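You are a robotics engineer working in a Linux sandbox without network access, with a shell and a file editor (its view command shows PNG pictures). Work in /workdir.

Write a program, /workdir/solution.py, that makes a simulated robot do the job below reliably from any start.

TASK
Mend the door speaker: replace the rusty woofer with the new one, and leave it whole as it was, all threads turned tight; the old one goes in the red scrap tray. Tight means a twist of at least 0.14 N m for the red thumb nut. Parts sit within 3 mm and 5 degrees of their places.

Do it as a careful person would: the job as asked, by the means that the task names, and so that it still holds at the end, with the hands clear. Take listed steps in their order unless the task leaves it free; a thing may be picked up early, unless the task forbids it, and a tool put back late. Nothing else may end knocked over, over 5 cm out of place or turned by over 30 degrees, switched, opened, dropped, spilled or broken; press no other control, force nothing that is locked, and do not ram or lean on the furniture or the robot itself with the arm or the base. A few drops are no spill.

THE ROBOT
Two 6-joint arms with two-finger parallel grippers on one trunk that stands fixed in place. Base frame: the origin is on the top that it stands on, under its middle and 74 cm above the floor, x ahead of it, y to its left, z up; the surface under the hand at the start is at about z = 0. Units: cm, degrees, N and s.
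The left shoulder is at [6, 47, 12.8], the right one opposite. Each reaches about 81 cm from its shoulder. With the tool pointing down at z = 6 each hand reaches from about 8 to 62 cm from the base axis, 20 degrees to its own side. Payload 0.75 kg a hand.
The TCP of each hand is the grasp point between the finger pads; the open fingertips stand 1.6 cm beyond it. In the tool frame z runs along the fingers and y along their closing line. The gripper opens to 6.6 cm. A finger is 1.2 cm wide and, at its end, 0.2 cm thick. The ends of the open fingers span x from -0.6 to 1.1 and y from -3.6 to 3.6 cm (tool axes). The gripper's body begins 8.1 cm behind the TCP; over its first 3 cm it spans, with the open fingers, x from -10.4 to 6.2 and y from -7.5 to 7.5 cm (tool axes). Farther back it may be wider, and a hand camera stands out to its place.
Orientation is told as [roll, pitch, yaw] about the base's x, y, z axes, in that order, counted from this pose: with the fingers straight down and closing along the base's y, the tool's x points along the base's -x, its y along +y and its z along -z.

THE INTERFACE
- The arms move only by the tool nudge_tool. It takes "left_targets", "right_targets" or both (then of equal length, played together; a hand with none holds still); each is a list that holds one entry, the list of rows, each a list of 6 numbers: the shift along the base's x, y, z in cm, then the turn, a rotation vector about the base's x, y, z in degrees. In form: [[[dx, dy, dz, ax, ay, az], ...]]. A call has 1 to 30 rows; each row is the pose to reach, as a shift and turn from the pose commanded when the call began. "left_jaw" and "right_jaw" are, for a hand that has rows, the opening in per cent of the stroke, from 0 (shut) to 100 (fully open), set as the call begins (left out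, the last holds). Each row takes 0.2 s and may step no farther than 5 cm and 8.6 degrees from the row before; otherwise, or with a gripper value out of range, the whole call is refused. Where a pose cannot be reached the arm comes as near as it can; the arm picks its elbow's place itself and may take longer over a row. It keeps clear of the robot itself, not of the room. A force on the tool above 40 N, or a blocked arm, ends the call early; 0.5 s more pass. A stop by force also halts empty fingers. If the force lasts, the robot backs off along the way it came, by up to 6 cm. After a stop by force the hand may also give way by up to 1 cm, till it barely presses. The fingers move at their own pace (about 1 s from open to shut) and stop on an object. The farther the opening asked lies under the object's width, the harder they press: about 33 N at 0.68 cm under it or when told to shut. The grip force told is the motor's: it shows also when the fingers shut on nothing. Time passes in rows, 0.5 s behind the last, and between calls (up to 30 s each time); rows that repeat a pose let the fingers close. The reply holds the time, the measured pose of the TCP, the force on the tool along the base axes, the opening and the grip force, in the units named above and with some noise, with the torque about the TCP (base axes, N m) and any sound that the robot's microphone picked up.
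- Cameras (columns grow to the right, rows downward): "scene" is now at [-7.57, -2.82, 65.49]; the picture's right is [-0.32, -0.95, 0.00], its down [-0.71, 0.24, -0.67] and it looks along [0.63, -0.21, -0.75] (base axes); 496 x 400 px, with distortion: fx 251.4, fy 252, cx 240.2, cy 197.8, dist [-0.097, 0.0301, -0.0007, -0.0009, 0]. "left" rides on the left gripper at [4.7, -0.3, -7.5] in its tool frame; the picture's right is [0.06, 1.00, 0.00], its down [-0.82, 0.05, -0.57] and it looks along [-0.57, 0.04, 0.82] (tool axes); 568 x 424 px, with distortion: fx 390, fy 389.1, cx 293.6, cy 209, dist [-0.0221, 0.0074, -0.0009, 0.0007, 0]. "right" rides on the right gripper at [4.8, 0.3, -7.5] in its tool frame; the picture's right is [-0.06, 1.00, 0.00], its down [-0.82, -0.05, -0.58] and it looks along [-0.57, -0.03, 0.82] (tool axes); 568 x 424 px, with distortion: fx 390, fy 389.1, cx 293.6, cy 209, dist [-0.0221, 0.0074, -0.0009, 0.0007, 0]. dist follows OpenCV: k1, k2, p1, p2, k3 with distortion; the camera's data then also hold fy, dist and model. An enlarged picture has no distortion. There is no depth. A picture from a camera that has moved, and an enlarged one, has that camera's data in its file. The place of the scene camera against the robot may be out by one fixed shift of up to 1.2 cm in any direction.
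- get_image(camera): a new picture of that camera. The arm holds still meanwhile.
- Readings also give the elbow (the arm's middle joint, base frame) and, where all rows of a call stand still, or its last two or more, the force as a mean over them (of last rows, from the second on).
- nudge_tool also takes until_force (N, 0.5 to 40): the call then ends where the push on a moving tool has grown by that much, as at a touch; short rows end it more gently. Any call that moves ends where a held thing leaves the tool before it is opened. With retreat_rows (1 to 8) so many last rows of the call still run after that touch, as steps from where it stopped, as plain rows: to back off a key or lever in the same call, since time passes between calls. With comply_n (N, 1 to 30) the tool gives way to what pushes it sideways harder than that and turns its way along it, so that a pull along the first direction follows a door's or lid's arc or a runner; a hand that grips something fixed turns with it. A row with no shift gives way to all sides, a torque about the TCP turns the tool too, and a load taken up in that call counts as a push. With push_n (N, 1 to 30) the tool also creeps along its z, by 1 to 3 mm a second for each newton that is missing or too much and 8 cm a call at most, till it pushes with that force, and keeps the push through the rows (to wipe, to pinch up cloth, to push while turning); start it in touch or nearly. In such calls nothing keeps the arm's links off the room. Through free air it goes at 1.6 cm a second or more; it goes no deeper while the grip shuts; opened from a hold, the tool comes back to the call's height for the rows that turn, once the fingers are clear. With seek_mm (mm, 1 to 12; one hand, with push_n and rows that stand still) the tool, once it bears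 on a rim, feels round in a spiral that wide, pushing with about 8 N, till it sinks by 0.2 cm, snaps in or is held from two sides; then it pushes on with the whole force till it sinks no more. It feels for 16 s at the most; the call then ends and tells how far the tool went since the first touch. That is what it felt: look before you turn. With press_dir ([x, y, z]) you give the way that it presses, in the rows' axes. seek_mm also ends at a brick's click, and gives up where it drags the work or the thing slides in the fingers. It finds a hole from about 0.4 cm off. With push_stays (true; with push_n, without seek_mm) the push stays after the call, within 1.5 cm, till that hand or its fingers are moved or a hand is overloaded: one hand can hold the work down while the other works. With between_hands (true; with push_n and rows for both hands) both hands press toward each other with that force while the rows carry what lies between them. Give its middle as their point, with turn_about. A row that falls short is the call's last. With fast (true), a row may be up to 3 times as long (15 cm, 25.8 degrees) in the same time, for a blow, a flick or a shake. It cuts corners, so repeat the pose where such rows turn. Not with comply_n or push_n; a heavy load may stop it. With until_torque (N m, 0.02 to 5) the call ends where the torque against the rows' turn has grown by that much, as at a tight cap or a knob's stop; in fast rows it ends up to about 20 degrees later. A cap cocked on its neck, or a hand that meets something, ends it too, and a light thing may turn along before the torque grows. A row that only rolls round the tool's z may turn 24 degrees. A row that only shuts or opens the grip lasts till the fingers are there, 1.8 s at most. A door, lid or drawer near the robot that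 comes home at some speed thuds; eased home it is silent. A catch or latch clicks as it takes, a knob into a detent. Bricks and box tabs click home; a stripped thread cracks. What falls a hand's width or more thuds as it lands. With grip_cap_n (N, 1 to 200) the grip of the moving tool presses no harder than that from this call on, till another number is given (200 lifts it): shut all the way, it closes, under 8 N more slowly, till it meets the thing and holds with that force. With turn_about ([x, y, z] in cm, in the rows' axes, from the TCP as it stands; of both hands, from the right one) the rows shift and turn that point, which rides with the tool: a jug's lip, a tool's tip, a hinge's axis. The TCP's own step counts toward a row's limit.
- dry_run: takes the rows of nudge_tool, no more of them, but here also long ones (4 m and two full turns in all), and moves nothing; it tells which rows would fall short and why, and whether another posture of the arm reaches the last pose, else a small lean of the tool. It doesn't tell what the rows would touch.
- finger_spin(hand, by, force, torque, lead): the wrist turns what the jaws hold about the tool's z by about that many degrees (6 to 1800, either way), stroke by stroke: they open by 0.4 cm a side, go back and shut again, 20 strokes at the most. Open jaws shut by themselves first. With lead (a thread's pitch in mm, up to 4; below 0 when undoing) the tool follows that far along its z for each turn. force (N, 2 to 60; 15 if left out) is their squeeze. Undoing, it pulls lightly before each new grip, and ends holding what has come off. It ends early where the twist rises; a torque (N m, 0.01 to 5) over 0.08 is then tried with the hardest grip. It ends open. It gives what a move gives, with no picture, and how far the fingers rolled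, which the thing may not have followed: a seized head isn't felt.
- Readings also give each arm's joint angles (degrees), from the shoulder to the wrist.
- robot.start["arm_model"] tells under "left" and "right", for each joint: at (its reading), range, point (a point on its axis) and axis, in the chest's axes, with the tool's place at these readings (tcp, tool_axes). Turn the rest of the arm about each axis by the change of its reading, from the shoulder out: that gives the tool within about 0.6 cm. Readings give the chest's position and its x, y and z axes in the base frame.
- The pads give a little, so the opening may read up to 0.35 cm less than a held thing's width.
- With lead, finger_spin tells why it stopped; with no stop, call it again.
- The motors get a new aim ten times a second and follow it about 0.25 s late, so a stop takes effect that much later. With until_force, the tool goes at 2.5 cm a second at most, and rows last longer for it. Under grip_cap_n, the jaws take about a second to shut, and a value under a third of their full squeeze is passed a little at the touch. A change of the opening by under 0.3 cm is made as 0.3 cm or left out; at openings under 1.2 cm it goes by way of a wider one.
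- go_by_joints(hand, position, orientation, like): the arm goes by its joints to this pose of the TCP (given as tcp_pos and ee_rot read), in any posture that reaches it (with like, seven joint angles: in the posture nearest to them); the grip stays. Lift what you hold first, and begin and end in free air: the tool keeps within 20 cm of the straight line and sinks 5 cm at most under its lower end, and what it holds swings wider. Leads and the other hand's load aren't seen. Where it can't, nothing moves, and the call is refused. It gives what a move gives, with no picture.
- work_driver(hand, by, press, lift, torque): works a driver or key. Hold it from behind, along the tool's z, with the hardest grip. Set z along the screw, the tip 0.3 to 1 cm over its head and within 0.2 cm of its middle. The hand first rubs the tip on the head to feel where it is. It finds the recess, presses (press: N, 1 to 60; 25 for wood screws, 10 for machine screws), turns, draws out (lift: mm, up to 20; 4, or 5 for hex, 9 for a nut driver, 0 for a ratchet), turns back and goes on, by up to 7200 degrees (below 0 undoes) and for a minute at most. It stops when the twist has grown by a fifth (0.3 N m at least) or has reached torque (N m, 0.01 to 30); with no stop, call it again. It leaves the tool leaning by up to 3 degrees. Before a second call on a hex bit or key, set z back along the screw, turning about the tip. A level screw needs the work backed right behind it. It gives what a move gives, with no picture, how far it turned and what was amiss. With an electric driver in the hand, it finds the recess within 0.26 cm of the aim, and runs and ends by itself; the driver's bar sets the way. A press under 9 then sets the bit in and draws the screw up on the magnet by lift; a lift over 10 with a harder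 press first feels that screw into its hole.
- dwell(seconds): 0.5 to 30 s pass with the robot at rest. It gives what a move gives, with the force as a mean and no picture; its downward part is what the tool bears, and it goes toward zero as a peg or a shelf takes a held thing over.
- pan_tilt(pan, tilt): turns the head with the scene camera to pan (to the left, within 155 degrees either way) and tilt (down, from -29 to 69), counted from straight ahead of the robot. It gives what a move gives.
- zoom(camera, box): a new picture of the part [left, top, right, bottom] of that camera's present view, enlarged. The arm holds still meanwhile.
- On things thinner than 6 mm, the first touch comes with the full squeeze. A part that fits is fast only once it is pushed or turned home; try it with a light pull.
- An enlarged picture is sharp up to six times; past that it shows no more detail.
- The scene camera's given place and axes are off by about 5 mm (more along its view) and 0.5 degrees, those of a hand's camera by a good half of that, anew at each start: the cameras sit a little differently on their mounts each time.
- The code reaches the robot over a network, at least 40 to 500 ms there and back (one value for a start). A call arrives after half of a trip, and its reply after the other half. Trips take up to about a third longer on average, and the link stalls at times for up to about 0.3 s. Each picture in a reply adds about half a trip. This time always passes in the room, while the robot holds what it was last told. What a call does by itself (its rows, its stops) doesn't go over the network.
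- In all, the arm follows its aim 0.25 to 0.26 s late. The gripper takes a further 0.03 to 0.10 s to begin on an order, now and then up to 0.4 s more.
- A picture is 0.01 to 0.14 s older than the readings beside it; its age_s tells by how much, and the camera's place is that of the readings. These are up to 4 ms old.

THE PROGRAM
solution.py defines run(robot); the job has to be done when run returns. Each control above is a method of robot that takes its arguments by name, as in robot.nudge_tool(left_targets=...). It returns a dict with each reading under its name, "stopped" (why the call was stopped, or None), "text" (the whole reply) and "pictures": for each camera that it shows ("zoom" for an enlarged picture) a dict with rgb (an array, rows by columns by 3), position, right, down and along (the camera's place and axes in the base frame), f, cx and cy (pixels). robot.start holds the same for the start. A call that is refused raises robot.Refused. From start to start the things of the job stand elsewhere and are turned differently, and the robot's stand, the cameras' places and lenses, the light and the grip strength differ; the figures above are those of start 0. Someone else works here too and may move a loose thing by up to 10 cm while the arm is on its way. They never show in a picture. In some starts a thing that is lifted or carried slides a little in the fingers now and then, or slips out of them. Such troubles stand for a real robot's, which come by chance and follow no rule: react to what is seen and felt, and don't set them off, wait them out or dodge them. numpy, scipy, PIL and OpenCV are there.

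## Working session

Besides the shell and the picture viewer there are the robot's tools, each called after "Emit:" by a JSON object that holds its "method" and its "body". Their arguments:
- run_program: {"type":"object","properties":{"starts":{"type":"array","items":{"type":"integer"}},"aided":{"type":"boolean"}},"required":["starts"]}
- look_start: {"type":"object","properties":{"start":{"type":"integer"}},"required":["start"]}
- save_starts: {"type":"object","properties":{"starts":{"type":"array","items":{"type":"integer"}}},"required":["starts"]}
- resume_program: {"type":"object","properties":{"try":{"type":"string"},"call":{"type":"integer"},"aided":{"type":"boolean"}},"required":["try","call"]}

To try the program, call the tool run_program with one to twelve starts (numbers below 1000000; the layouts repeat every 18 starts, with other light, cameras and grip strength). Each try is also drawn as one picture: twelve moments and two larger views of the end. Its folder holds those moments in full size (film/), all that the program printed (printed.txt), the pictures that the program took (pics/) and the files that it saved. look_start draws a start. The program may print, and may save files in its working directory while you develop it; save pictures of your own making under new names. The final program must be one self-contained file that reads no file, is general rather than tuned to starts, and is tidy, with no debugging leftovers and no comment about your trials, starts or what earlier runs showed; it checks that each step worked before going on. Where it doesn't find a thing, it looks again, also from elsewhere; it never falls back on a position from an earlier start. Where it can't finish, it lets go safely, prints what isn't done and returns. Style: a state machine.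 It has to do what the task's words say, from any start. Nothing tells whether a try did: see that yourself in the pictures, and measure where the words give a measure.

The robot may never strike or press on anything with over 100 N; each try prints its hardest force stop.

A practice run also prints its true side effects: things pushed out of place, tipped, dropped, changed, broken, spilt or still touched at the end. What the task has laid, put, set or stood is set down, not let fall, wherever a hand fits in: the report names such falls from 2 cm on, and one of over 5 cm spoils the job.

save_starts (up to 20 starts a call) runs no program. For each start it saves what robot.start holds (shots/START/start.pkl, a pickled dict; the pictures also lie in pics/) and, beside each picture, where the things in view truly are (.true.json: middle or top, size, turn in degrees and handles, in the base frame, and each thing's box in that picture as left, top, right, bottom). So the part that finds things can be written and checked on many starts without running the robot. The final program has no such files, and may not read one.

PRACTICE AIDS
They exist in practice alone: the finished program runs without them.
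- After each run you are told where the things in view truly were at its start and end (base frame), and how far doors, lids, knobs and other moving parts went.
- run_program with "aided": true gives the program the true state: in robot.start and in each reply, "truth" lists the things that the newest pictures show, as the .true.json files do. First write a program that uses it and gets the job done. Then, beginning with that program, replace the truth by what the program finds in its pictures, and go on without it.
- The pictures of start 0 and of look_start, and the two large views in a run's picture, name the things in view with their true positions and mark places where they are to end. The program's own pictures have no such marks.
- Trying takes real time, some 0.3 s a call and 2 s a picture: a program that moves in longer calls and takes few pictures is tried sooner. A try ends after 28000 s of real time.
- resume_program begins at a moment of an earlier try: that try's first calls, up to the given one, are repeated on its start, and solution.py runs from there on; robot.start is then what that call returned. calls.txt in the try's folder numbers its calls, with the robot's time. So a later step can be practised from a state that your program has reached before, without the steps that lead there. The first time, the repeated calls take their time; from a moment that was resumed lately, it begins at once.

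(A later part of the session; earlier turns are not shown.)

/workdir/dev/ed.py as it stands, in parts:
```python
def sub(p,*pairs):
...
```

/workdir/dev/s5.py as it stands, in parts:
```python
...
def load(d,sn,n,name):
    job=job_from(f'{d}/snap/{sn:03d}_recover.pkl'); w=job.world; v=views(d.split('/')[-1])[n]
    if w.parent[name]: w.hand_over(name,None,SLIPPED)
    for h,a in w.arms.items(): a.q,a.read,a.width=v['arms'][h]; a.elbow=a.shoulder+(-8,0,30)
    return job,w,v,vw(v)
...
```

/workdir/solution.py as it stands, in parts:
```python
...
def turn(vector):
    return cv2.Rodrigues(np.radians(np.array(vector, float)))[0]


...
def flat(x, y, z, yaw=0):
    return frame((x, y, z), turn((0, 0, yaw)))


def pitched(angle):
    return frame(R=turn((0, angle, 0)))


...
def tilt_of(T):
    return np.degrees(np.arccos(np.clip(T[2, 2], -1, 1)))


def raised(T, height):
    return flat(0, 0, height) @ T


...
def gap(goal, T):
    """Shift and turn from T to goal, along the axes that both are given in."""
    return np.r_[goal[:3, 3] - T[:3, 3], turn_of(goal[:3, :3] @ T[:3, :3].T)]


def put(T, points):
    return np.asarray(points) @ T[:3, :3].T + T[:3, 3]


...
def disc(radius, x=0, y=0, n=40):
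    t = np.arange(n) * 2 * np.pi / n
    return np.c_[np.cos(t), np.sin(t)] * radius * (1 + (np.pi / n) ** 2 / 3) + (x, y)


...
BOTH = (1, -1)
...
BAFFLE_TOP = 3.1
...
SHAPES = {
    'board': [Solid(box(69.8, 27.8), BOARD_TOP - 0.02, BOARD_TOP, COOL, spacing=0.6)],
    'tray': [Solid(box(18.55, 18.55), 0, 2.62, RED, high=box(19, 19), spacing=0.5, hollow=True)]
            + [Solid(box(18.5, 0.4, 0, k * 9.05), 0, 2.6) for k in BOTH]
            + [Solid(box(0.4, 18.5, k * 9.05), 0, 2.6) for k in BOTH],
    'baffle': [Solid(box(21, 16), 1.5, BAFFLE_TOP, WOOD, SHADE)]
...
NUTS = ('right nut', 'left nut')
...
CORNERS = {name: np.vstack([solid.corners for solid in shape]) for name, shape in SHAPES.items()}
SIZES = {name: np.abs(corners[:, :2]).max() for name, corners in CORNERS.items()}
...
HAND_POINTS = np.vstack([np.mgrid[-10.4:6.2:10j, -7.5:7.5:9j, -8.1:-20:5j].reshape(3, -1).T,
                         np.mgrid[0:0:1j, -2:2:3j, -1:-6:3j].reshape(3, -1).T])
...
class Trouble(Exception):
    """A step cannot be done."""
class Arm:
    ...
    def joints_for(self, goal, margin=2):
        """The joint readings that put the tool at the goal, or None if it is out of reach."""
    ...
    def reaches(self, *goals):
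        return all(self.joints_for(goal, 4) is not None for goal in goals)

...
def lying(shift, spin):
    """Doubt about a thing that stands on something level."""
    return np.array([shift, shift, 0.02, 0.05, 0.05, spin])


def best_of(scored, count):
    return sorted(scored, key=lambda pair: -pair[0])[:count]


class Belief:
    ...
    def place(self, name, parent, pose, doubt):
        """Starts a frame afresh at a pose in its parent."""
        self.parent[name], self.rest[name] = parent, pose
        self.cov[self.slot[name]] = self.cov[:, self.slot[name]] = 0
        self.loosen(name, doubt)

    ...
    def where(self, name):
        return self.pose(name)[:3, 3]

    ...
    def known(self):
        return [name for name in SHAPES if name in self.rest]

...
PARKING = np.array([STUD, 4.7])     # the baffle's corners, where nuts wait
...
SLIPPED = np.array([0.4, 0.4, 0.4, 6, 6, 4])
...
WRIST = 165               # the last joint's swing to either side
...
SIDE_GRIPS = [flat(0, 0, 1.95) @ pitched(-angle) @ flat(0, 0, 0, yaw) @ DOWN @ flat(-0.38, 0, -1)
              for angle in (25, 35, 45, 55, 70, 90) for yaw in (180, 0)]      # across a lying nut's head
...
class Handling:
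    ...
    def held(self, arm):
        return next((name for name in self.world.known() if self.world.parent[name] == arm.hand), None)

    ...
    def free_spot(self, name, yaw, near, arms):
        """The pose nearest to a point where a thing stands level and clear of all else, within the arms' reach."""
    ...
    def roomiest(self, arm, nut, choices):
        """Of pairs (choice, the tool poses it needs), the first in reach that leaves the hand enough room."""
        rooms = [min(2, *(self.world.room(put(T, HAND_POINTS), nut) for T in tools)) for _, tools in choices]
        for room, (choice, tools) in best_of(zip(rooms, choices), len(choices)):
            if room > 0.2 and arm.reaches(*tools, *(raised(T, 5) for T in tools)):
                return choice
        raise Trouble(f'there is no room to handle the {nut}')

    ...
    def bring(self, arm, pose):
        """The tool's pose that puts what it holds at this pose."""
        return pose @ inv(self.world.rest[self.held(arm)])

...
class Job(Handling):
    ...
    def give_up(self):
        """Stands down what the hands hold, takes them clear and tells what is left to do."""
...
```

```bash
cd /workdir; cat dev/x10.py dev/s7.py dev/s8.py dev/nut.sh dev/ed.py dev/build.py; diff src_035/d_arm.py src/d_arm.py
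```

```text
_g=Handling.gained
def gained(s,*a):
    g=_g(s,*a); P('GAINED',round(g,2)); return g
Handling.gained=gained
def rel(job,name,tag=''):
    p=job.pose(name)[:2,3]; tr=job.robot.truth or []
    t=sorted([a for a in tr if 'centre' in a and (a['name'].endswith(name) or 'nut' in name and 'nut' in a['name'])],key=lambda a:norm(a['centre'][:2]-p))[:1]+[a for a in tr if a['name']=='speaker baffle']
    P('REL',tag,name,gap(inv(job.seat_of(name))@job.pose(name),np.eye(4)),[(a['centre'],a['yaw'],a.get('tilt')) for a in t])
_o=Handling.tap
def tap_(s,name,tip):
    ok=_o(s,name,tip); rel(s,name,f'tap {ok}'); return ok
Handling.tap=tap_
_d=Handling.draw_tight
def dt(s,nut,f):
    rel(s,nut,f'bear {f:.2f}'); ok=_d(s,nut,f); rel(s,nut,f'tight {ok}'); return ok
Handling.draw_tight=dt
_l=Belief.label_upright
def lu(s,v):
    ok=_l(s,v); P('LABEL',ok); return ok
Belief.label_upright=lu
# nuts tipped over on purpose, to practise the recovery
import zlib as _z
INJ=dict(rng=None)
def tip_over(s):
    r,w,rng=s.right,s.world,INJ['rng']; nut=s.held(r)
    home=flat(*put(s.pose('baffle'),(*PARKING*(1,-1)*np.sign(SEATS[nut][0,3]),BAFFLE_TOP)))
    s.go(r,raised(r.tool(),9)); yaw=yaw_of(s.pose(nut))-yaw_of(r.tool()@DOWN)
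    for _ in range(3000):
        p=home[:3,3]+(*rng.uniform(-10,10,2),0); z=w.floor(p[None],nut)[0]
        if z<3 and rng.random()<0.8: continue
        T=flat(*p[:2],z+0.75,s.bearing(r,p)+rng.uniform(-150,150))@pitched(rng.choice([-38,-38,30,0]))@flat(0,0,0,yaw); tool=s.bring(r,T)
        if norm((p-home[:3,3])[:2])<10 and w.room(put(T,CORNERS[nut]),nut)>0.15 and w.room(put(tool,HAND_POINTS),nut)>2 and r.reaches(tool,raised(tool,12)) \
           and w.distance('tray',p)>3 and w.distance('cover',p)>3 and (z>3 or w.distance('baffle',p)>2.5) and norm((p-r.shoulder)[:2])<55: break
    P('INJECT',nut,put(inv(s.pose('baffle')),T[:3,3]),round(tilt_of(T)),'call',s.robot.n)
    s.go(r,raised(tool,12)); s.go(r,tool,speed=6); w.place(nut,None,home,lying(0.1,1)); r.jaws(3.4); r.move(raised(r.tool(),12),speed=8)
    return 'decide'
Job.park_nut=staged('park_nut',tip_over)
_rec=Job.recover
def rec_(s):
    r=_rec(s); P('TRUTH',[(a['centre'],a.get('tilt')) for a in s.robot.truth or [] if 'nut' in a['name']]); return r
Job.recover=rec_
_ro=Handling.roomiest
def ro_(s,arm,nut,choices):
    c=_ro(s,arm,nut,choices); tools=next(t for a,t in choices if a is c)
    P('ROOM',[(T[:3,3].round(1).tolist(),round(tilt_of(T@DOWN)),round(float(s.world.room(put(T,HAND_POINTS),nut)),1)) for T in tools]); return c
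Handling.roomiest=ro_
def experiment(job,state):
    INJ['rng']=np.random.default_rng(_z.crc32(job.robot.start['pictures']['scene']['rgb'].tobytes())); states(job,state)
# offline: search for lying nuts, plan the righting
import sys,re,time; sys.path.insert(0,'/workdir/dev')
from s3 import *
ims=[]
for d in ('031_start37','034_start61'):
    L=open(f'/workdir/runs/{d}/out.txt').read().split('\n'); V=views(d); k=0
    for i,l in enumerate(L):
        if l.startswith('=== recover'): sn=int(l.split()[3])
        m=re.match(r'SEARCH (\d+) (scene|right) (right nut) ',l)
        if m and k<4:
            k+=1; first=sn if k==1 else first
            job=job_from(f'/workdir/runs/{d}/snap/{first:03d}_recover.pkl'); w=job.world; v=V[int(m[1])]; view=vw(v); name=m[3]
            for h,a in w.arms.items(): a.q,a.read,a.width=v['arms'][h]; a.elbow=a.shoulder+(-8,0,30)
            t0=time.time(); ok=w.search(view,name,w.where(name),12,True); T=w.pose(name)
            H=w.relative(name,view.camera); f=view.fit(*w.parts(view,name),H@w.cov@H.T)
            print(d,m[1],m[2],ok,f'{f.hits}/{f.seen}',put(inv(w.pose('baffle'))@T,(0,0,1.25)).round(2),round(tilt_of(T)),round(np.degrees(np.arctan2(T[1,2],T[0,2]))),round(time.time()-t0))
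            im=overlay(view,*w.parts(view,name),3); u=view.pixel(put(inv(w.pose(view.camera)@view.aim)@T,(0,0,1.25)))*3; x,y=np.clip(u.astype(int),180,np.array(im.shape[1::-1])-180); ims.append(im[y-180:y+180,x-180:x+180])
sheet(ims,4,360)
# offline: feasibility of the righting for random lying nuts
import sys,time; sys.path.insert(0,'/workdir/dev')
from s3 import *
rng=np.random.default_rng(1); res=Counter(); rooms=[]; t0=time.time()
for d in ('034_start62','034_start63','034_start65','034_start66','034_start67','034_start68'):
  for tag in ('start_nut','seat'):
    f=sorted(glob.glob(f'/workdir/runs/{d}/snap/*_{tag}.pkl'))[0]
    for k in range(int(sys.argv[1])):
        job=job_from(f); w=job.world; r=job.right; nut=NUTS[k%2]
        r.limits[4,0]=15
        r.q=r.joints_for(flat(27,-42,28.8)@DOWN)
        while True:
            p=w.where(nut)+(*rng.uniform(-11,11,2),0); tilt=rng.choice([70,70,92]); 
            z=w.floor(p[None],nut)[0]; T=flat(*p[:2],z+(0.58 if tilt==70 else 1.15),rng.uniform(0,360))@pitched(tilt)
            if norm(p-w.where(nut))<11 and w.room(put(T,CORNERS[nut])+(0,0,0.35),nut)>0 and abs(w.floor(put(T,[(0,0,2)]),nut)[0]-z)<0.1 and w.distance('tray',p)>1 and w.distance('cover',p)>1: break
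        loc=put(inv(w.pose('baffle')),p).round(1)[:2]; steps=[]; room=lambda T:round(w.room(put(T,HAND_POINTS),nut),1)
        try:
          while fallen_over(T):
            if len(steps)>3: raise Trouble('loops')
            w.place(nut,None,T,FIRM)
            g=job.grip_on(r,nut); tool=T@g; r.q=r.joints_for(r.within_reach(raised(tool,12))); 
            if r.q is None: raise Trouble('no lift')
            w.place(nut,r.hand,inv(g),FIRM)
            T=job.place_for(r,nut); t2=job.bring(r,T); steps.append((round(tilt_of(tool@DOWN)),room(tool),round(tilt_of(t2@DOWN)),room(t2)))
            r.q=r.joints_for(r.within_reach(raised(t2,13)))
            if r.q is None: raise Trouble('no via')
          res[len(steps),'ok']+=1
          if min(min(s[1],s[3]) for s in steps)<1.2: print('tight',d,tag,loc,tilt,np.array(steps).tolist())
        except Trouble as e: res[str(e)[:12]]+=1; print(d,tag,loc,z.round(1),tilt,'reach',round(norm((p-r.shoulder)[:2])),e,np.array(steps).tolist(),w.parent[nut])
print(res,time.time()-t0)
#!/bin/bash
# nut.sh RUNGLOB : what happened to tipped nuts
for d in /workdir/runs/$1; do echo "## $(basename $d)"; awk '/^=== /{st=$2} /^INJECT/{print} (st=="stand_nut"||st=="recover") && /^(ROOM|SEARCH.*nut|TRUTH|   see.*nut)/{print} /^SETBACK/{print}' $d/out.txt | sed -e 's/ d\[[^]]*\]//g' -e 's/  */ /g' -e "s/is not where it was//" | cut -c1-${W:-130} | head -${N:-40}; done
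def sub(p,*pairs):
    p='/workdir/src/'+[f for f in sorted(__import__('os').listdir('/workdir/src')) if f.startswith(p)][0]; s=open(p).read()
    for a,b in zip(pairs[::2],pairs[1::2]):
        if '…' in a:
            x,y=a.split('…'); i=s.index(x); j=s.index(y,i+len(x)); s=s[:i]+b+s[j:]
        else:
            assert s.count(a)==1,(p,a,s.count(a)); s=s.replace(a,b)
    open(p,'w').write(s)
#!/usr/bin/env python3
# build.py [experiment.py [snapshot glob]] -> solution.py
import sys,glob,base64,zlib
s=''.join(open(f).read() for f in sorted(glob.glob('/workdir/src/*.py')))
if len(sys.argv)>1:
    snap=''
    if len(sys.argv)>2:
        f=sorted(glob.glob('/workdir/runs/'+sys.argv[2]))[0]; print(f); snap=base64.b64encode(zlib.compress(open(f,'rb').read())).decode()
    s+=open('/workdir/dev/dbg.py').read()+open('/workdir/dev/wrap.py').read()+f'SNAP={snap!r}\n'+open(sys.argv[1]).read()
compile(s,'s','exec'); open('/workdir/solution.py','w').write(s)
17a18
>     DRAG = np.array([0, 1.3, 0, 0, 0, 0])               # more band, likewise per cm
20,21c21,22
<     BENT = np.array([-360, -360, 50, -360, -360, -360])  # keeps the search on the elbow's right side
<     DRAG = np.array([0, 1.3, 0, 0, 0, 0])               # more band, likewise per cm
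---
>     STRAIGHT = 15                                       # the same for the wrist
>     BENT = np.array([-999, -999, 50, -999, 30, -999])   # keeps the search on the right side of both
29c30
<         self.limits[2, 0] = self.STRETCHED
---
>         self.limits[[2, 4], 0] = self.STRETCHED, self.STRAIGHT
103a105,107
> 
>     def reaches(self, *goals):
>         return all(self.joints_for(goal, 4) is not None for goal in goals)
```

```bash
cd /workdir; grep -l "out of reach, approached" runs/*/out.txt runs/*/calls.txt runs/*/printed.txt 2>/dev/null; grep -n -B3 -A4 "out of reach, approached" runs/029_start13/out.txt | cut -c1-330 | head -30; cat dev/wrap.py | head -80
```

```text
runs/028_start2/out.txt
runs/029_start13/out.txt
runs/031_start34/out.txt
runs/031_start36/out.txt
runs/033_start45/out.txt
runs/036_start73/out.txt
runs/036_start75/out.txt
555- 377 t679.4 nudge_ r {'rows': 1, 'to': [0.0, 0.0, 0.0, -0.15, 0.4, -14.99]} p [33.47, -17.33, 7.4] [-1.6, -0.2, -103.1] F [-3.4, -1.3, -5.1] Tz 0.1 w 2.03 33.0 
556- 378 t680.4 nudge_ r {'rows': 1, 'to': [0.0, 0.0, 0.0, -0.15, 0.4, -14.99]} p [33.48, -17.33, 7.4] [-1.6, -0.6, -118.2] F [-3.1, -2.5, -5.5] Tz 0.07 w 2.03 33.5 
557- 379 t681.3 nudge_ r {'rows': 1, 'to': [0.0, 0.0, 0.0, -0.15, 0.4, -14.99]} p [33.5, -17.32, 7.43] [-1.6, -0.9, -129.4] F [-3.3, -0.7, -6.3] Tz 0.05 w 2.03 33.7 
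558:     > right hand out of reach, approached as far as the arm can: row 1 (row 1: joint 6 at its end (1 is at the shoulder); short by 0.1 cm and 4.0 degrees)
559-REL tight False right nut [ 0.    0.    0.16 -0.    0.   -0.  ] [([33.4, -17.1, 6.0], -83.0, 0), ([33.5, -10.3, 3.5], -91.0, 0)]
560- 380 t683.6 nudge_ r {'rows': 2, 'to': [0.0, 0.0, 0.0, 0.0, 0.0, 0.0], 'right_jaw': 48.484848484848484} p [33.48, -17.3, 7.42] [-1.8, -0.9, -129.6] F [-1.7, 0.2, -0.3] Tz -0.01 w 3.23 0.1 
561- 381 t687.8 nudge_ r {'rows': 17, 'to': [-0.15, -0.12, -0.04, -0.16, 0.74, -15.53]} p [33.32, -17.58, 7.22] [-1.8, -2.0, -145.7] F [-3.3, -3.6, -3.9] Tz -0.04 w 3.23 0.1 
562-   see 382 right baffle: ok 179/228 d[ 0.15 -0.09  0.    0.02  0.07 -0.24] 183/229 d[ 0.16 -0.1  -0.02 -0.02  0.06 -0.27] ->  [ 33.59  -9.8    1.19   0.02   0.24 -89.97]

# ================= development wrapper =================
import pickle, base64, zlib, time, traceback, os
def P(*a): print(*a,file=open('out.txt','a'))
class Tap:
    def __init__(s,robot,n=0): s.r=robot; s.start=robot.start; s.Refused=robot.Refused; s.n=n; s.log=[]; s.truth=None; s.t=robot.start.get('time_s')
    def __getattr__(s,name):
        def f(**k):
            try: r=getattr(s.r,name)(**k)
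            except Exception as e: P('REFUSED',name,e); raise
            s.n+=1; s.t=r.get('time_s',s.t); s.log.append((s.n,name,k,{a:b for a,b in r.items() if a!='pictures'}))
            if r.get('truth'): s.truth=r['truth']
            if name not in('get_image','zoom'):
                h=k.get('hand') or ('left' if 'left_targets' in k else 'right'); rows=k.get(h+'_targets')
                o={a:b for a,b in k.items() if 'targets' not in a}
                if rows: o={'rows':len(rows[0]),'to':np.round(rows[0][-1],2).tolist(),**o}
                P(f' {s.n} t{s.t} {name[:6]} {h[0]}',o,'p',r[h+'_tcp_pos'],r[h+'_ee_rot'],'F',r[h+'_wrist_force'],'Tz',r[h+'_wrist_torque'][2],'w',r[h+'_grip_width'],r[h+'_finger_force'],r['stopped'] or '')
                extra=[l for l in r['text'].split('\n') if l and not l.startswith(('left_','right_','time_s','chest','head pan'))]
                extra=[l for l in extra if 'joints allow' not in l and not l.startswith('truth')]
                if extra: P('     >',' | '.join(extra)[:700])
            return r
        return f
VIEWS=[]; TAP=[None]
_see=Belief.see; _fit=View.fit; _pic=Belief.picture; FITS=[]
def fit_(s,*a): f=_fit(s,*a); FITS.append(f); return f
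def flush(b):
    if VIEWS and VIEWS[-1]['im'] is not None:
        v=VIEWS[-1]; os.makedirs('ov',exist_ok=True); cv2.imwrite(f"ov/{v['n']:03d}_{v['cam']}.jpg",v['im'][...,::-1],[1,88]); v['im']=None
def pic_(s,camera,*a,**k):
    flush(s); v=_pic(s,camera,*a,**k)
    VIEWS.append(dict(n=TAP[0].n,cam=camera,png=cv2.imencode('.png',v.rgb.astype(np.uint8))[1],told=v.told,aim=v.aim,focal=v.focal,centre=v.centre,dist=v.distortion,seen=[],
        arms={h:(a.q.copy(),a.read.copy(),a.width) for h,a in s.arms.items()},truth=TAP[0].truth,
        im=cv2.resize(v.rgb.astype(np.uint8),None,fx=1.5,fy=1.5,interpolation=cv2.INTER_CUBIC)))
    return v
def see_(s,view,name,*a,**k):
    del FITS[:]; ok=_see(s,view,name,*a,**k); T=s.pose(name); v=VIEWS[-1]
    mine,others=s.parts(view,name)
    if v['im'] is not None: mark(v['im'],view,*view.edges(mine,others),1.5)
    v['seen'].append((name,ok,{n:inv(s.pose(view.camera)@view.aim)@s.pose(n) for n in s.known()+[a.hand for a in s.arms.values()]},s.family(name) if name in SHAPES else []))
    rel=s.rest[name]; rel=gap(rel,DOWN) if s.parent[name] and 'hand' in s.parent[name] else gap(rel,np.eye(4))
    P(f'   see {TAP[0].n} {view.camera} {name}: {"ok" if ok else "NO"}',' '.join(f'{f.hits}/{f.seen} d{f.change}' for f in FITS),'->',s.parent[name] or '',rel)
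    return ok
DRIVES=[]; _drive=Arm.drive
def drive_(s,change,*a,**k):
    q,lead=s.q.copy(),0; goal=s.chain(q+change)[0]; ok=_drive(s,change,*a,**k)
    DRIVES.append((TAP[0].n,s.side,q,change,lead,s.q.copy(),0,k)); P('       miss',gap(s.chain(s.q)[0],goal),'dq',change,'e',s.q-q-change); return ok
Arm.drive=drive_
View.fit=fit_; Belief.see=see_; Belief.picture=pic_
def snap(job,tag):
    t=job.robot; objs=[job,job.left,job.right,job.world]; 
    for o in objs: o.robot=None
    d=[{k:v for k,v in o.__dict__.items() if k not in('left','right','world','arms','joints','reply','view','pose','where')} for o in objs]
    os.makedirs('snap',exist_ok=True); pickle.dump((t.n,tag,d),open(f'snap/{t.n:03d}_{tag}.pkl','wb'))
    for o in objs: o.robot=t
    P(f'=== {tag} call {t.n} t {t.t} offsets',job.right.offsets,job.left.offsets)
def restore(tap):
    n,tag,d=pickle.loads(zlib.decompress(base64.b64decode(SNAP))); tap.n=n
    objs=[object.__new__(c) for c in (Job,Arm,Arm,Belief)]
    for o,e in zip(objs,d): o.__dict__.update(e); o.robot=tap
    job,job.left,job.right,job.world=objs; w=job.world
    w.arms={'left':job.left,'right':job.right}; w.joints={h+' joints':a for h,a in w.arms.items()}; job.pose=w.pose; job.where=w.where
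    for o,k,v in ((job,'tight',set()),(job,'missing',None),(job.left,'heard',''),(job.right,'heard','')): o.__dict__.setdefault(k,v)
    tag=tag.replace(' ','_')
    for a in w.arms.values():
        if not hasattr(a,'command'): a.rebase(); a.command=a.chain(a.q+a.lead)[0]
    return job,tag
def run(robot):
    tap=TAP[0]=Tap(robot); t0=time.time(); job=None
    try:
        job,state=restore(tap) if SNAP else (Job(tap),'survey')
        experiment(job,state)
    except Exception: P(traceback.format_exc()); print(traceback.format_exc()[-600:])
    finally:
        if job: flush(job.world); snap(job,'end')
        pickle.dump(tap.log,open('log.pkl','wb')); pickle.dump(DRIVES,open('drives.pkl','wb')); pickle.dump(VIEWS,open('views.pkl','wb')); P('real',time.time()-t0,'cpu',time.process_time())
class Until(BaseException): pass
UNTIL=[None]
def staged(name,f):
    def g(s):
        if name==UNTIL[0]: raise Until
```

```bash
cd /workdir; cat dev/dbg.py; cat dev/s3.py; cat src/c_vision.py
```

```text
# appended to the core in development: drawing
def overlay(view,mine,others,scale=1.5):
    pts,n,st=view.edges(mine,others)
    im=cv2.resize(view.rgb.astype(np.uint8),None,fx=scale,fy=scale,interpolation=cv2.INTER_CUBIC)
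    return mark(im,view,pts,n,st,scale)
def mark(im,view,pts,n,st,scale):
    if len(pts):
        off,good=view.seek(pts,n,st,3); ok=((good>0)&(abs(off)<1.2)).any(1)
        for p,o in zip(view.pixel(pts),ok): cv2.circle(im,tuple(np.round(((p+0.5)*scale-0.5)*16).astype(int)),12,(0,255,0) if o else (0,200,255),-1,cv2.LINE_AA,4)
    return im
def overlay_all(b,view,names,scale=1.5):
    im=cv2.resize(view.rgb.astype(np.uint8),None,fx=scale,fy=scale,interpolation=cv2.INTER_CUBIC)
    for n in names: mark(im,view,*view.edges(*b.parts(view,n)),scale)
    return im
def sheet(ims,cols,w=760,path='/tmp/m.png'):
    from PIL import Image
    h=int(w*424/568); ims=[cv2.resize(i,(w,h),interpolation=cv2.INTER_AREA) for i in ims]
    ims+=[ims[0]*0]*(-len(ims)%cols)
    Image.fromarray(np.vstack([np.hstack(ims[i:i+cols]) for i in range(0,len(ims),cols)])).save(path)
np.set_printoptions(precision=2,suppress=True,linewidth=200)
import sys; sys.path.insert(0,'/workdir/dev')
from h1 import *
class Fake:
    def __init__(s,n): s.start=pickle.load(open(f'/workdir/shots/{n}/start.pkl','rb'))
def job_from(path,n=0):
    _,tag,d=pickle.load(open(path,'rb')); objs=[object.__new__(c) for c in (Job,Arm,Arm,Belief)]
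    for o,e in zip(objs,d): o.__dict__.update(e); o.robot=None
    job,job.left,job.right,job.world=objs; w=job.world
    w.arms={'left':job.left,'right':job.right}; w.joints={h+' joints':a for h,a in w.arms.items()}; job.pose=w.pose; job.where=w.where
    return job
def vw(v):
    view=mk(v); view.aim=v['aim']; return view
if __name__=='__main__':
    job=job_from(glob.glob('/workdir/runs/023_start0/snap/*end*')[0]); w=job.world; view=vw(views('023_start0')[5])
    _f=View.fit
    def f(s,*a):
        r=_f(s,*a); print(gap(w.pose('new woofer'),np.eye(4)),r.change,r.hits,r.seen); return r
    View.fit=f
    _s=View.sweep; S=[]
    def sw(s,*a): r=_s(s,*a); S.append(r); return r
    View.sweep=sw
    print(w.search(view,'new woofer',w.pose('board')[:3,3],40)); print(np.max(S,1))


# ---------------------------------------------------------------- pictures

def tone(rgb):
    level = np.log(rgb + 8.0)
    return np.stack([level.mean(-1), level[..., 0] - level[..., 1]], -1)


def likeness(change, step):
    """How well a change of tone across an edge matches the expected one; 1 is a clear edge."""
    return (np.concatenate([change, np.abs(change)], -1) * step).sum(-1).clip(0, 1)


def hidden(parts, points):
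    out = np.zeros(len(points), bool)
    for shape, T in parts:
        back = inv(T)
        local = put(back, points)
        for solid in shape:
            out |= solid.hides(back[:3, 3], local)
    return out


RANDOM = np.random.default_rng(0)
Fit = namedtuple('Fit', 'change weight pull hits seen share')


class View:
    """One picture. Parts are given to it as (shape, pose in the camera)."""

    def __init__(self, camera, picture):
        self.camera = camera
        self.rgb = picture['rgb'].astype(np.float32)
        self.soft = cv2.GaussianBlur(self.rgb, (0, 0), 0.7)
        self.tones = {}
        self.size = np.array(self.rgb.shape[1::-1])
        axes = np.c_[picture['right'], picture['down'], picture['along']]
        self.told = frame(picture['position'], Rotation.from_matrix(axes).as_matrix())
        self.focal = np.array([picture['f'], picture.get('fy', picture['f'])])
        self.centre = np.array([picture['cx'], picture['cy']])
        self.distortion = picture.get('dist', np.zeros(5))

    def pixel(self, points):
        depth = np.maximum(points[..., 2], 0.1)
        x, y = points[..., 0] / depth, points[..., 1] / depth
        k1, k2, p1, p2, _ = self.distortion
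        r = np.minimum(x * x + y * y, 2.5)
        gain = 1 + k1 * r + k2 * r * r
        return self.centre + self.focal * np.stack([x * gain + 2 * p1 * x * y + p2 * (r + 2 * x * x),
                                                    y * gain + p1 * (r + 2 * y * y) + 2 * p2 * x * y], -1)

    def shows(self, points):
        uv = self.pixel(points)
        return (points[..., 2] > 2) & (uv > 3).all(-1) & (uv < self.size - 4).all(-1)

    @staticmethod
    def sample(image, uv):
        uv = uv.astype(np.float32)
        return cv2.remap(image, uv[..., 0], uv[..., 1], cv2.INTER_LINEAR, borderMode=cv2.BORDER_REPLICATE)

    def edges(self, parts, others):
        """Visible edge points of the parts, their outward normals in the picture, and their steps."""
        rows = []
        for shape, T in parts:
            S = np.vstack([solid.samples for solid in shape])
            axes = (S[:, 3:12].reshape(-1, 3) @ T[:3, :3].T).reshape(-1, 9)
            rows.append(np.c_[put(T, S[:, :3]), axes, S[:, 12:]])
        points, along, one, other, outer, inner = np.split(np.vstack(rows), [3, 6, 9, 12, 16], 1)
        sight = unit(points)
        a, b = (one * sight).sum(1, keepdims=True), (other * sight).sum(1, keepdims=True)
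        outline = (a < 0) != (b < 0)
        step = outer * outline + inner * ((a < -0.08) & (b < -0.08))
        out = np.cross(sight, along)
        out *= np.sign((out * (other + one * outline)).sum(1, keepdims=True))
        keep = np.flatnonzero(step.any(1) & self.shows(points))
        keep = keep[~hidden(parts + others, points[keep])]
        points, uv = points[keep], self.pixel(points[keep])
        normal = unit(self.pixel(points + 0.01 * along[keep]) - uv)[:, ::-1] * (1, -1)
        normal *= np.sign((normal * (self.pixel(points + 0.01 * out[keep]) - uv)).sum(1, keepdims=True))
        return points, normal, step[keep]

    def seek(self, points, normal, step, reach):
        """The likeliest edges along each normal: their offsets in pixels, and how good they are."""
        offsets = np.arange(-int(reach) - 3, int(reach) + 4.0)
        line = self.pixel(points)[:, None] + offsets[:, None] * normal[:, None]
        aside = 1.2 * normal[:, None, ::-1] * (1, -1)
        line = sum(self.sample(self.soft, line + k * aside) for k in (-1, 0, 1)) / 3
        tones = tone(line)
        good = likeness(tones[:, 5:-1] - tones[:, 1:-5], step[:, None])
        slope = norm(line[:, 3:-1] - line[:, 1:-3], axis=2)
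        a, b, c = slope[:, :-2], slope[:, 1:-1], slope[:, 2:]
        good *= (b >= a) & (b > c) & (good > 0.25)
        peak = offsets[3:-3] + np.clip(0.5 * (a - c) / np.minimum(a - 2 * b + c, -1e-6), -0.5, 0.5)
        best = np.argsort(-good * np.exp(-0.3 * (peak / reach) ** 2), axis=1)[:, :4]
        return np.take_along_axis(peak, best, 1), np.take_along_axis(good, best, 1)

    def fit(self, parts, others, cov):
        """The change of the first part's pose, with prior cov, that lays all parts on their edges."""
        lead, prior = parts[0][1], inv(cov + 1e-6 * np.eye(6))
        change, reach, last = np.zeros(6), None, 0
        while last < 2:
            pose = lead @ twist(change)
            points, normal, step = self.edges([(s, pose @ inv(lead) @ T) for s, T in parts], others)
            if len(points) < 12:
                return Fit(change, np.zeros((6, 6)), np.zeros(6), 0, len(points), 0)
            local, uv = put(inv(pose), points), self.pixel(points)
            J = np.stack([((self.pixel(put(pose @ twist(e), local)) - uv) * normal).sum(1)
                          for e in 1e-3 * np.eye(6)], 1) / 1e-3
            reach = np.clip(reach / 2.4 if reach else 3 * np.sqrt((J @ cov * J).sum(1).mean()), 3, 70)
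            last += reach == 3
            offsets, good = self.seek(points, normal, step, reach)
            more = hunt(J, offsets, good, change, prior, reach) if reach > 5 else np.zeros(6)
            for scale in (2.5, 1.8, 1.3, 1.0, 0.8, 0.7):
                miss = (J @ more)[:, None] - offsets
                trust = 0.3 * good / (1 + (miss / scale) ** 2) ** 2
                miss, trust = miss[np.arange(len(J)), trust.argmax(1)], trust.max(1)
                weight = J.T @ (J * trust[:, None])
                pull = weight @ (change + more) - J.T @ (trust * miss)
                more = solve(weight + prior, pull) - change
            change = change + more
        hits = int(((np.abs(miss) < 1.2) & (trust > 0)).sum())
        return Fit(change, weight, pull, hits, len(J), hits / len(J))

    def sweep(self, parts, shifts, spacing):
        """How much of the parts' outline shows, blurred, under each of the shifts."""
        points, normal, step = (a[::len(a) // 90 + 1] for a in self.edges(parts, []))
        if len(points) < 12:
            return np.zeros(len(shifts))
        blur = max(0.8, round(0.35 * spacing * self.focal[0] / points[:, 2].mean(), 1))
        if blur not in self.tones:
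            self.tones[blur] = tone(cv2.GaussianBlur(self.rgb, (0, 0), blur))
        tones = self.tones[blur]
        moved = points + shifts[:, None]
        uv = self.pixel(moved)
        change = self.sample(tones, uv + 1.8 * blur * normal) - self.sample(tones, uv - 1.8 * blur * normal)
        shown = self.shows(moved)
        return (likeness(change, step) * shown).sum(1) / np.maximum(shown.sum(1), 0.7 * len(points))


def hunt(J, offsets, good, change, prior, reach):
    """Random search, narrowing by steps, for the further change that lays most points on an edge."""
    some = RANDOM.permutation(len(J))[:250]
    J, offsets, good = (a[some].astype(np.float32) for a in (J, offsets, good))
    cov, centre = inv(prior + J.T @ J / len(J) / (reach / 2) ** 2), np.zeros(6)
    for width in np.geomspace(max(2, reach / 6), 1.3, 12, dtype=np.float32):
        tries = centre + RANDOM.standard_normal((300, 6)) @ np.linalg.cholesky(cov).T
        tries[0] = centre
        miss = (tries.astype(np.float32) @ J.T)[:, None] - offsets.T
        score = (good.T / (1 + (miss / width) ** 2)).max(1).mean(1)
        score -= 0.002 * ((tries + change) @ prior * (tries + change)).sum(1)
        top = tries[np.argsort(-score)[:25]]
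        cov, centre = 0.3 * cov + 0.7 * (top - centre).T @ (top - centre) / 25, top[:12].mean(0)
    return centre
```

```bash
cd /workdir; for r in 028_start2 031_start34 031_start36 033_start45 036_start73 036_start75; do echo "## $r"; grep -B1 -A2 "out of reach, approached" runs/$r/out.txt | sed -e 's/  */ /g' | cut -c1-230 | head -5; done; python3 - <<'E'
import pickle
s=pickle.load(open('/workdir/shots/0/start.pkl','rb'))
print(s['arm_model']['right']['range'])
E
```

```text
## 028_start2
 2 t7.7 nudge_ l {'rows': 25, 'to': [-7.12, 37.37, 1.43, 3.21, 0.92, -0.08]} p [33.96, 4.51, 26.34] [-1.7, -0.9, 0.1] F [-1.5, 3.3, -2.7] Tz -0.03 w 6.6 0.1 
 > left hand out of reach, approached as far as the arm can: row 1 (row 1: joint 3, 5 at its end (1 is at the shoulder); short by 1.0 cm and 1.0 degrees) | stops so far: 1
 miss [ 6.94 -37.5 -2.45 -1.7 -0.9 0.09] dq [-43.17 -76.09 102.88 -0.33 -24.77 -43.47] e [ 43.2 75.85 -102.38 0.26 24.59 43.45]
 3 t10.2 nudge_ r {'rows': 9, 'to': [-12.28, -0.77, -0.03, 0.3, -0.19, -0.12]} p [27.13, -42.0, 28.57] [-0.2, 0.3, 0.0] F [9.9, 1.5, 6.4] Tz 0.02 w 6.6 0.0 
## 031_start34
 440 t711.9 nudge_ r {'rows': 1, 'to': [0.0, 0.0, 0.0, 0.3, 0.06, -15.0]} p [33.77, -21.92, 7.22] [0.4, -0.7, -132.5] F [0.4, 2.3, -0.1] Tz 0.07 w 2.05 33.0 
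 > right hand out of reach, approached as far as the arm can: row 1 (row 1: joint 6 at its end (1 is at the shoulder); short by 0.1 cm and 4.0 degrees)
REL tight False right nut [ 0. 0. 0.08 -0. -0. -0. ] [([33.6, -21.8, 6.0], -49.0, 0), ([33.7, -15.0, 3.5], -91.0, 0)]
 441 t713.1 nudge_ r {'rows': 2, 'to': [0.0, 0.0, 0.0, 0.0, 0.0, 0.0], 'right_jaw': 48.484848484848484} p [33.88, -22.04, 7.22] [0.3, -0.6, -132.8] F [1.3, 2.0, -1.9] Tz 0.08 w 3.15 0.2 
## 031_start36
 343 t531.5 nudge_ r {'rows': 17, 'to': [-23.93, -7.07, -5.16, -0.61, 1.53, 31.06]} p [7.91, -48.17, 24.62] [-2.6, -2.1, 32.4] F [2.2, -2.8, 4.8] Tz -0.06 w 1.21 0.1 
 > right hand out of reach, approached as far as the arm can: row 13 (row 13: the arm can't take that pose from this posture; short by 1.4 cm and 2.0 degrees)
 miss [ 3.47 0.9 0.67 -0.18 0.1 -4.53] dq [ 18.27 -49.74 25.32 0.34 24.58 -13.84] e [-78.76 8.64 -1.14 4.46 -8.1 -71.86]
SEARCH 344 right rusty woofer False 
--
## 033_start45
 431 t662.1 nudge_ r {'rows': 1, 'to': [0.0, 0.0, 0.0, 0.03, 1.03, -14.96]} p [33.13, -21.64, 7.23] [-2.8, 1.3, -135.1] F [-7.4, -3.5, -0.5] Tz 0.08 w 2.02 32.9 
 > right hand out of reach, approached as far as the arm can: row 1 (row 1: joint 6 at its end (1 is at the shoulder); short by 0.1 cm and 4.0 degrees)
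REL tight False right nut [ 0. 0. 0.08 0. -0. -0. ] [([33.4, -22.0, 5.9], -88.0, 0), ([33.5, -15.2, 3.5], -91.0, 0)]
 432 t663.3 nudge_ r {'rows': 2, 'to': [0.0, 0.0, 0.0, 0.0, 0.0, 0.0], 'right_jaw': 48.484848484848484} p [33.22, -21.75, 7.24] [-2.9, 1.3, -135.6] F [-3.8, -2.2, -2.8] Tz 0.01 w 3.23 0.0 
## 036_start73
 297 t617.9 nudge_ r {'rows': 5, 'to': [-0.08, -0.11, -5.31, -0.53, 0.13, 0.14], 'right_jaw': 48.484848484848484} p [13.13, 2.52, 10.55] [-4.3, -44.6, -26.9] F [1.1, 11.6, 4.5] Tz -0.12 w 3.23 0.1 
 > right hand out of reach, approached as far as the arm can: row 2 (row 2: the arm would meet the robot's body; short by 1.3 cm and 0.0 degrees) | the right forearm leant on something, up to 7 N
 miss [ 0.3 -0.16 3.32 -0.35 0.29 -0.46] dq [ 0.06 1.27 6.78 1.92 -6.53 5.54] e [-0.44 -1.25 -3.99 -0.95 4.46 -3.57]
 see 298 right right nut: NO 0/0 d[0. 0. 0. 0. 0. 0.] 0/0 d[0. 0. 0. 0. 0. 0.] -> [ 14.97 1.93 0.77 -89.05 23.71 125.58]
--
## 036_start75
 377 t612.8 nudge_ r {'rows': 1, 'to': [0.0, 0.0, 0.0, -0.12, -0.46, -14.99]} p [34.03, -22.48, 7.09] [0.4, -3.0, -133.1] F [-0.7, 1.8, -0.1] Tz 0.12 w 2.03 32.6 
 > right hand out of reach, approached as far as the arm can: row 1 (row 1: joint 6 at its end (1 is at the shoulder); short by 0.1 cm and 4.0 degrees)
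REL tight False right nut [ 0. -0. 0.23 0. -0. 0. ] [([33.7, -21.7, 6.1], -55.0, 0), ([33.7, -14.9, 3.5], -90.0, 0)]
 378 t614.0 nudge_ r {'rows': 2, 'to': [0.0, 0.0, 0.0, 0.0, 0.0, 0.0], 'right_jaw': 48.484848484848484} p [34.13, -22.52, 7.08] [0.1, -2.8, -133.8] F [1.8, 2.8, 0.8] Tz 0.06 w 3.22 0.1 
[[-175.0, 175.0], [-104.0, 70.0], [0.0, 0.0], [2.0, 178.0], [-175.0, 175.0], [-105.0, 126.0], [-175.0, 175.0]]
```

```bash
cd /workdir; cp -r src src_036; python3 - <<'E'
import sys; sys.path.insert(0,'dev')
from ed import sub
sub('d',
'''    def reaches(self, *goals):
        return all(self.joints_for(goal, 4) is not None for goal in goals)
''','''    def leeway(self, *goals):
        """The least angle between a joint and its limit, at these poses and on the last way to them."""
        angles = [self.joints_for(goal @ flat(0, 0, -back)) for goal in goals for back in (0, 5)]
        return min(0 if q is None else np.abs(q[:, None] - self.limits).min() for q in angles)
''',
'''        if norm(gap(self.command, self.read)[:3]) > 6:
''','''        if 'out of reach' in reply['text'] or norm(gap(self.command, self.read)[:3]) > 6:
''')
sub('e',
'TOPPLED = [turn((*tilt, 0)) for tilt in disc(80, n=24)]',
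'TOPPLED = [turn((*tilt, 0)) for tilt in (*disc(35, n=12), *disc(72, n=24), *disc(100, n=24), (180, 0))]',
'''        """How near the points come to the table or to any thing but one."""…    def floor''',
'''        """How near the points come to the table, the trunk, the leaflet behind the board, or any thing but one."""
        gaps = [(put(inv(self.pose(name)), points) @ solid.normals.T - solid.levels).max(1).min()
                for name in self.known() if name != but for solid in SHAPES[name]]
        (x, _, z), (ahead, _, up) = self.where('board'), points.T
        return min(up.min() - z, ahead.min(), x + 20 - ahead.max(), *gaps)

''',
'''        spots[:, 2] = floor + 0.85 * SIZES[name] * norm(downhill)
''','''        spots[:, 2] = floor + (-(CORNERS[name] @ tilt[2]).min() if name in NUTS else 0.85 * SIZES[name] * norm(downhill))
''')
sub('f',
'for angle in (25, 35, 45, 55, 70, 90) for yaw in (180, 0)]      # across a lying nut\'s head',
'for angle in (25, 35, 45, 55, 70, 90, 135, 155) for yaw in (180, 0)]      # across a toppled nut\'s head',
'''def fallen_over(pose):
    return tilt_of(pose) > 55
''','''def toppled(name, pose):
    return name in NUTS and tilt_of(pose) > 20
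''',
'''        if fallen_over(pose):
            return self.roomiest''','''        if toppled(name, pose):
            return self.roomiest''',
'if arm.reaches(pose @ tool, pose @ raised(tool, 5)):','if arm.leeway(pose @ tool) > 4:',
'''    def roomiest(self, arm, nut, choices):…    def astray''',
'''    def scope(self, arm, nut, *tools):
        """How much room the hand and the joints have at these poses; 1 is plenty."""
        room = min(self.world.room(put(T, HAND_POINTS), nut) for T in tools)
        return min(1, room / 2, arm.leeway(*tools) / 30) if room > 0 else 0

    def place_for(self, arm, nut):
        """A corner of the baffle to stand the held nut in or else, lying in the open, a pose for a better grip."""
        baffle, turns = self.pose('baffle'), [flat(0, 0, 0, yaw) for yaw in range(0, 360, 15)]
        upright = [baffle @ flat(*PARKING * (a, b), BAFFLE_TOP) @ T for a in BOTH for b in BOTH for T in turns]
        choices = [(self.scope(arm, nut, self.bring(arm, pose)), pose) for pose in upright]
        clearing = self.free_spot(nut, 0, put(baffle, (-18, -6, 0)), (arm,))
        for T in turns:
            poses = [raised(clearing @ T @ pitched(tilt), height) for tilt, height in ((71, 0.58), (115, 1.96))]
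            choices += [(0.5 * self.scope(arm, nut, self.bring(arm, pose), poses[0] @ SIDE_GRIPS[0]), pose)
                        for pose in poses]
        return roomiest(choices)

''',
"return self.roomiest(arm, name, [(tool, [pose @ tool]) for tool in SIDE_GRIPS])",
"return roomiest([(self.scope(arm, name, pose @ tool), tool) for tool in SIDE_GRIPS])",
'''class Lost(Trouble):''','''def roomiest(choices):
    scope, choice = best_of(choices, 1)[0]
    if scope < 0.1:
        raise Trouble('the hand has no room')
    return choice


class Lost(Trouble):''',
'(fallen_over(pose) or norm','(toppled(nut, pose) or norm',
'''            pose = self.pose(name)
            return raised(pose @ grip, height) if fallen_over(pose) else pose @ raised(grip, height)
''','''            return self.pose(name) @ grip @ flat(0, 0, -height)
''',
'''pitched(tilt_of(pose) * fallen_over(pose))
        self.world.place(name, None, rest, SLIPPED if fallen_over(pose) else lying(0.3, 2))''',
'''pitched(tilt_of(pose) * toppled(name, pose))
        self.world.place(name, None, rest, SLIPPED if toppled(name, pose) else lying(0.3, 2))''',
'step = 3 if max(twists[-2:]) > 0.08 else 15','step = min(3 if max(twists[-2:]) > 0.08 else 15, WRIST + 5 - right.q[5])')
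sub('g','if fallen_over(pose) and not self.held(right):','if toppled(nut, pose) and not self.held(right):',
'''        setbacks = Counter()…

def run''','''        setbacks = Counter()
        for _ in range(150):
            if state == 'done':
                return print('The speaker is mended.')
            try:
                state = getattr(self, state)()
            except (Trouble, self.robot.Refused) as trouble:
                print(f'Setback in {state}: {trouble}')
                setbacks[state] += 3 if 'force' in str(trouble) else 1      # knocks are not worth repeating
                if setbacks[state] > 6:
                    break
                self.missing = getattr(trouble, 'name', self.missing)
                state = 'survey' if state in ('survey', 'calibrate') else 'recover'
        return self.give_up()
''')
E
grep -n "fallen_over\|reaches(" src/*; python3 dev/build.py; awk 'length>120' solution.py; sed -n 80,140p dev/wrap.py; head -20 dev/h1.py
```

```text
        spots[:, 2] = floor + (-(CORNERS[name] @ tilt[2]).min() if name in NUTS else 0.85 * SIZES[name] * norm(downhill))
        if name==UNTIL[0]: raise Until
        if name!='decide': snap(s,name)
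        try: return f(s)
        except Exception as e: P('SETBACK',name,repr(e),'call',s.robot.n); raise
    return g
for _n in [n for n in vars(Job) if not n.startswith('_') and n not in('work','ledge','draw_back')]: setattr(Job,_n,staged(_n,getattr(Job,_n)))
def states(job,state,until=None):
    UNTIL[0]=until
    try: job.work(state)
    except Until: pass
    UNTIL[0]=None
_search=Belief.search
def search_(s,view,name,*a,**k):
    ok=_search(s,view,name,*a,**k)
    if ok and VIEWS[-1]['im'] is not None: mark(VIEWS[-1]['im'],view,*view.edges(*s.parts(view,name)),1.5)
    P('SEARCH',TAP[0].n,view.camera,name,ok,gap(s.pose(name),np.eye(4)) if ok else ''); return ok
Belief.search=search_
def tell(job,tag):
    t={a['name']:a for a in job.robot.truth or []}
    P('TRUTH',tag,[(n[-12:],a['centre'],a['yaw'],a.get('tilt')) for n,a in t.items() if 'centre' in a and 'yaw' in a and 'board' not in n and 'leaf' not in n and 'shorts' not in n])
import sys,pickle; sys.path.insert(0,'/workdir/dev')
from core import *
def mk(v):
    p=dict(rgb=cv2.imdecode(v['png'],1),right=v['told'][:3,0],down=v['told'][:3,1],along=v['told'][:3,2],position=v['told'][:3,3],f=v['focal'][0],fy=v['focal'][1],cx=v['centre'][0],cy=v['centre'][1],dist=v['dist'])
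    return View(v['cam'],p)
def views(run): return {v['n']:v for v in pickle.load(open(f'/workdir/runs/{run}/views.pkl','rb'))}
if __name__=='__main__':
  ims=[]
  for run,ns in (('020_start0',(271,278,291)),('021_start0',(308,364,374))):
    V=views(run)
    for n in ns:
        v=V[n]; view=mk(v); T=v['seen'][-1][2]['right hand']; w=v['arms']['right'][2]
        im=(255*(view.rgb/255)**0.6).astype(np.uint8).copy()
        for k in BOTH:
            for s,c in zip(FINGER_HULLS[k],((255,255,0),(0,255,255),(255,0,255),(0,255,0))):
                P=put(T@flat(0,k*w/2,0),s.corners); m=len(P)//2
                pts=np.vstack([P[i]+np.linspace(0,1,200)[:,None]*(P[i+m]-P[i]) for i in range(m)]+[P[o+i]+np.linspace(0,1,200)[:,None]*(P[o+(i+1)%m]-P[o+i]) for i in range(m) for o in (0,m)]); pts=pts[pts[:,2]>0.5]
                u=view.pixel(pts).clip(-3000,3000).astype(np.int32); cv2.polylines(im,[cv2.convexHull(u)],True,c,1)
        ims.append(im)
  sheet(ims,3,600)
```

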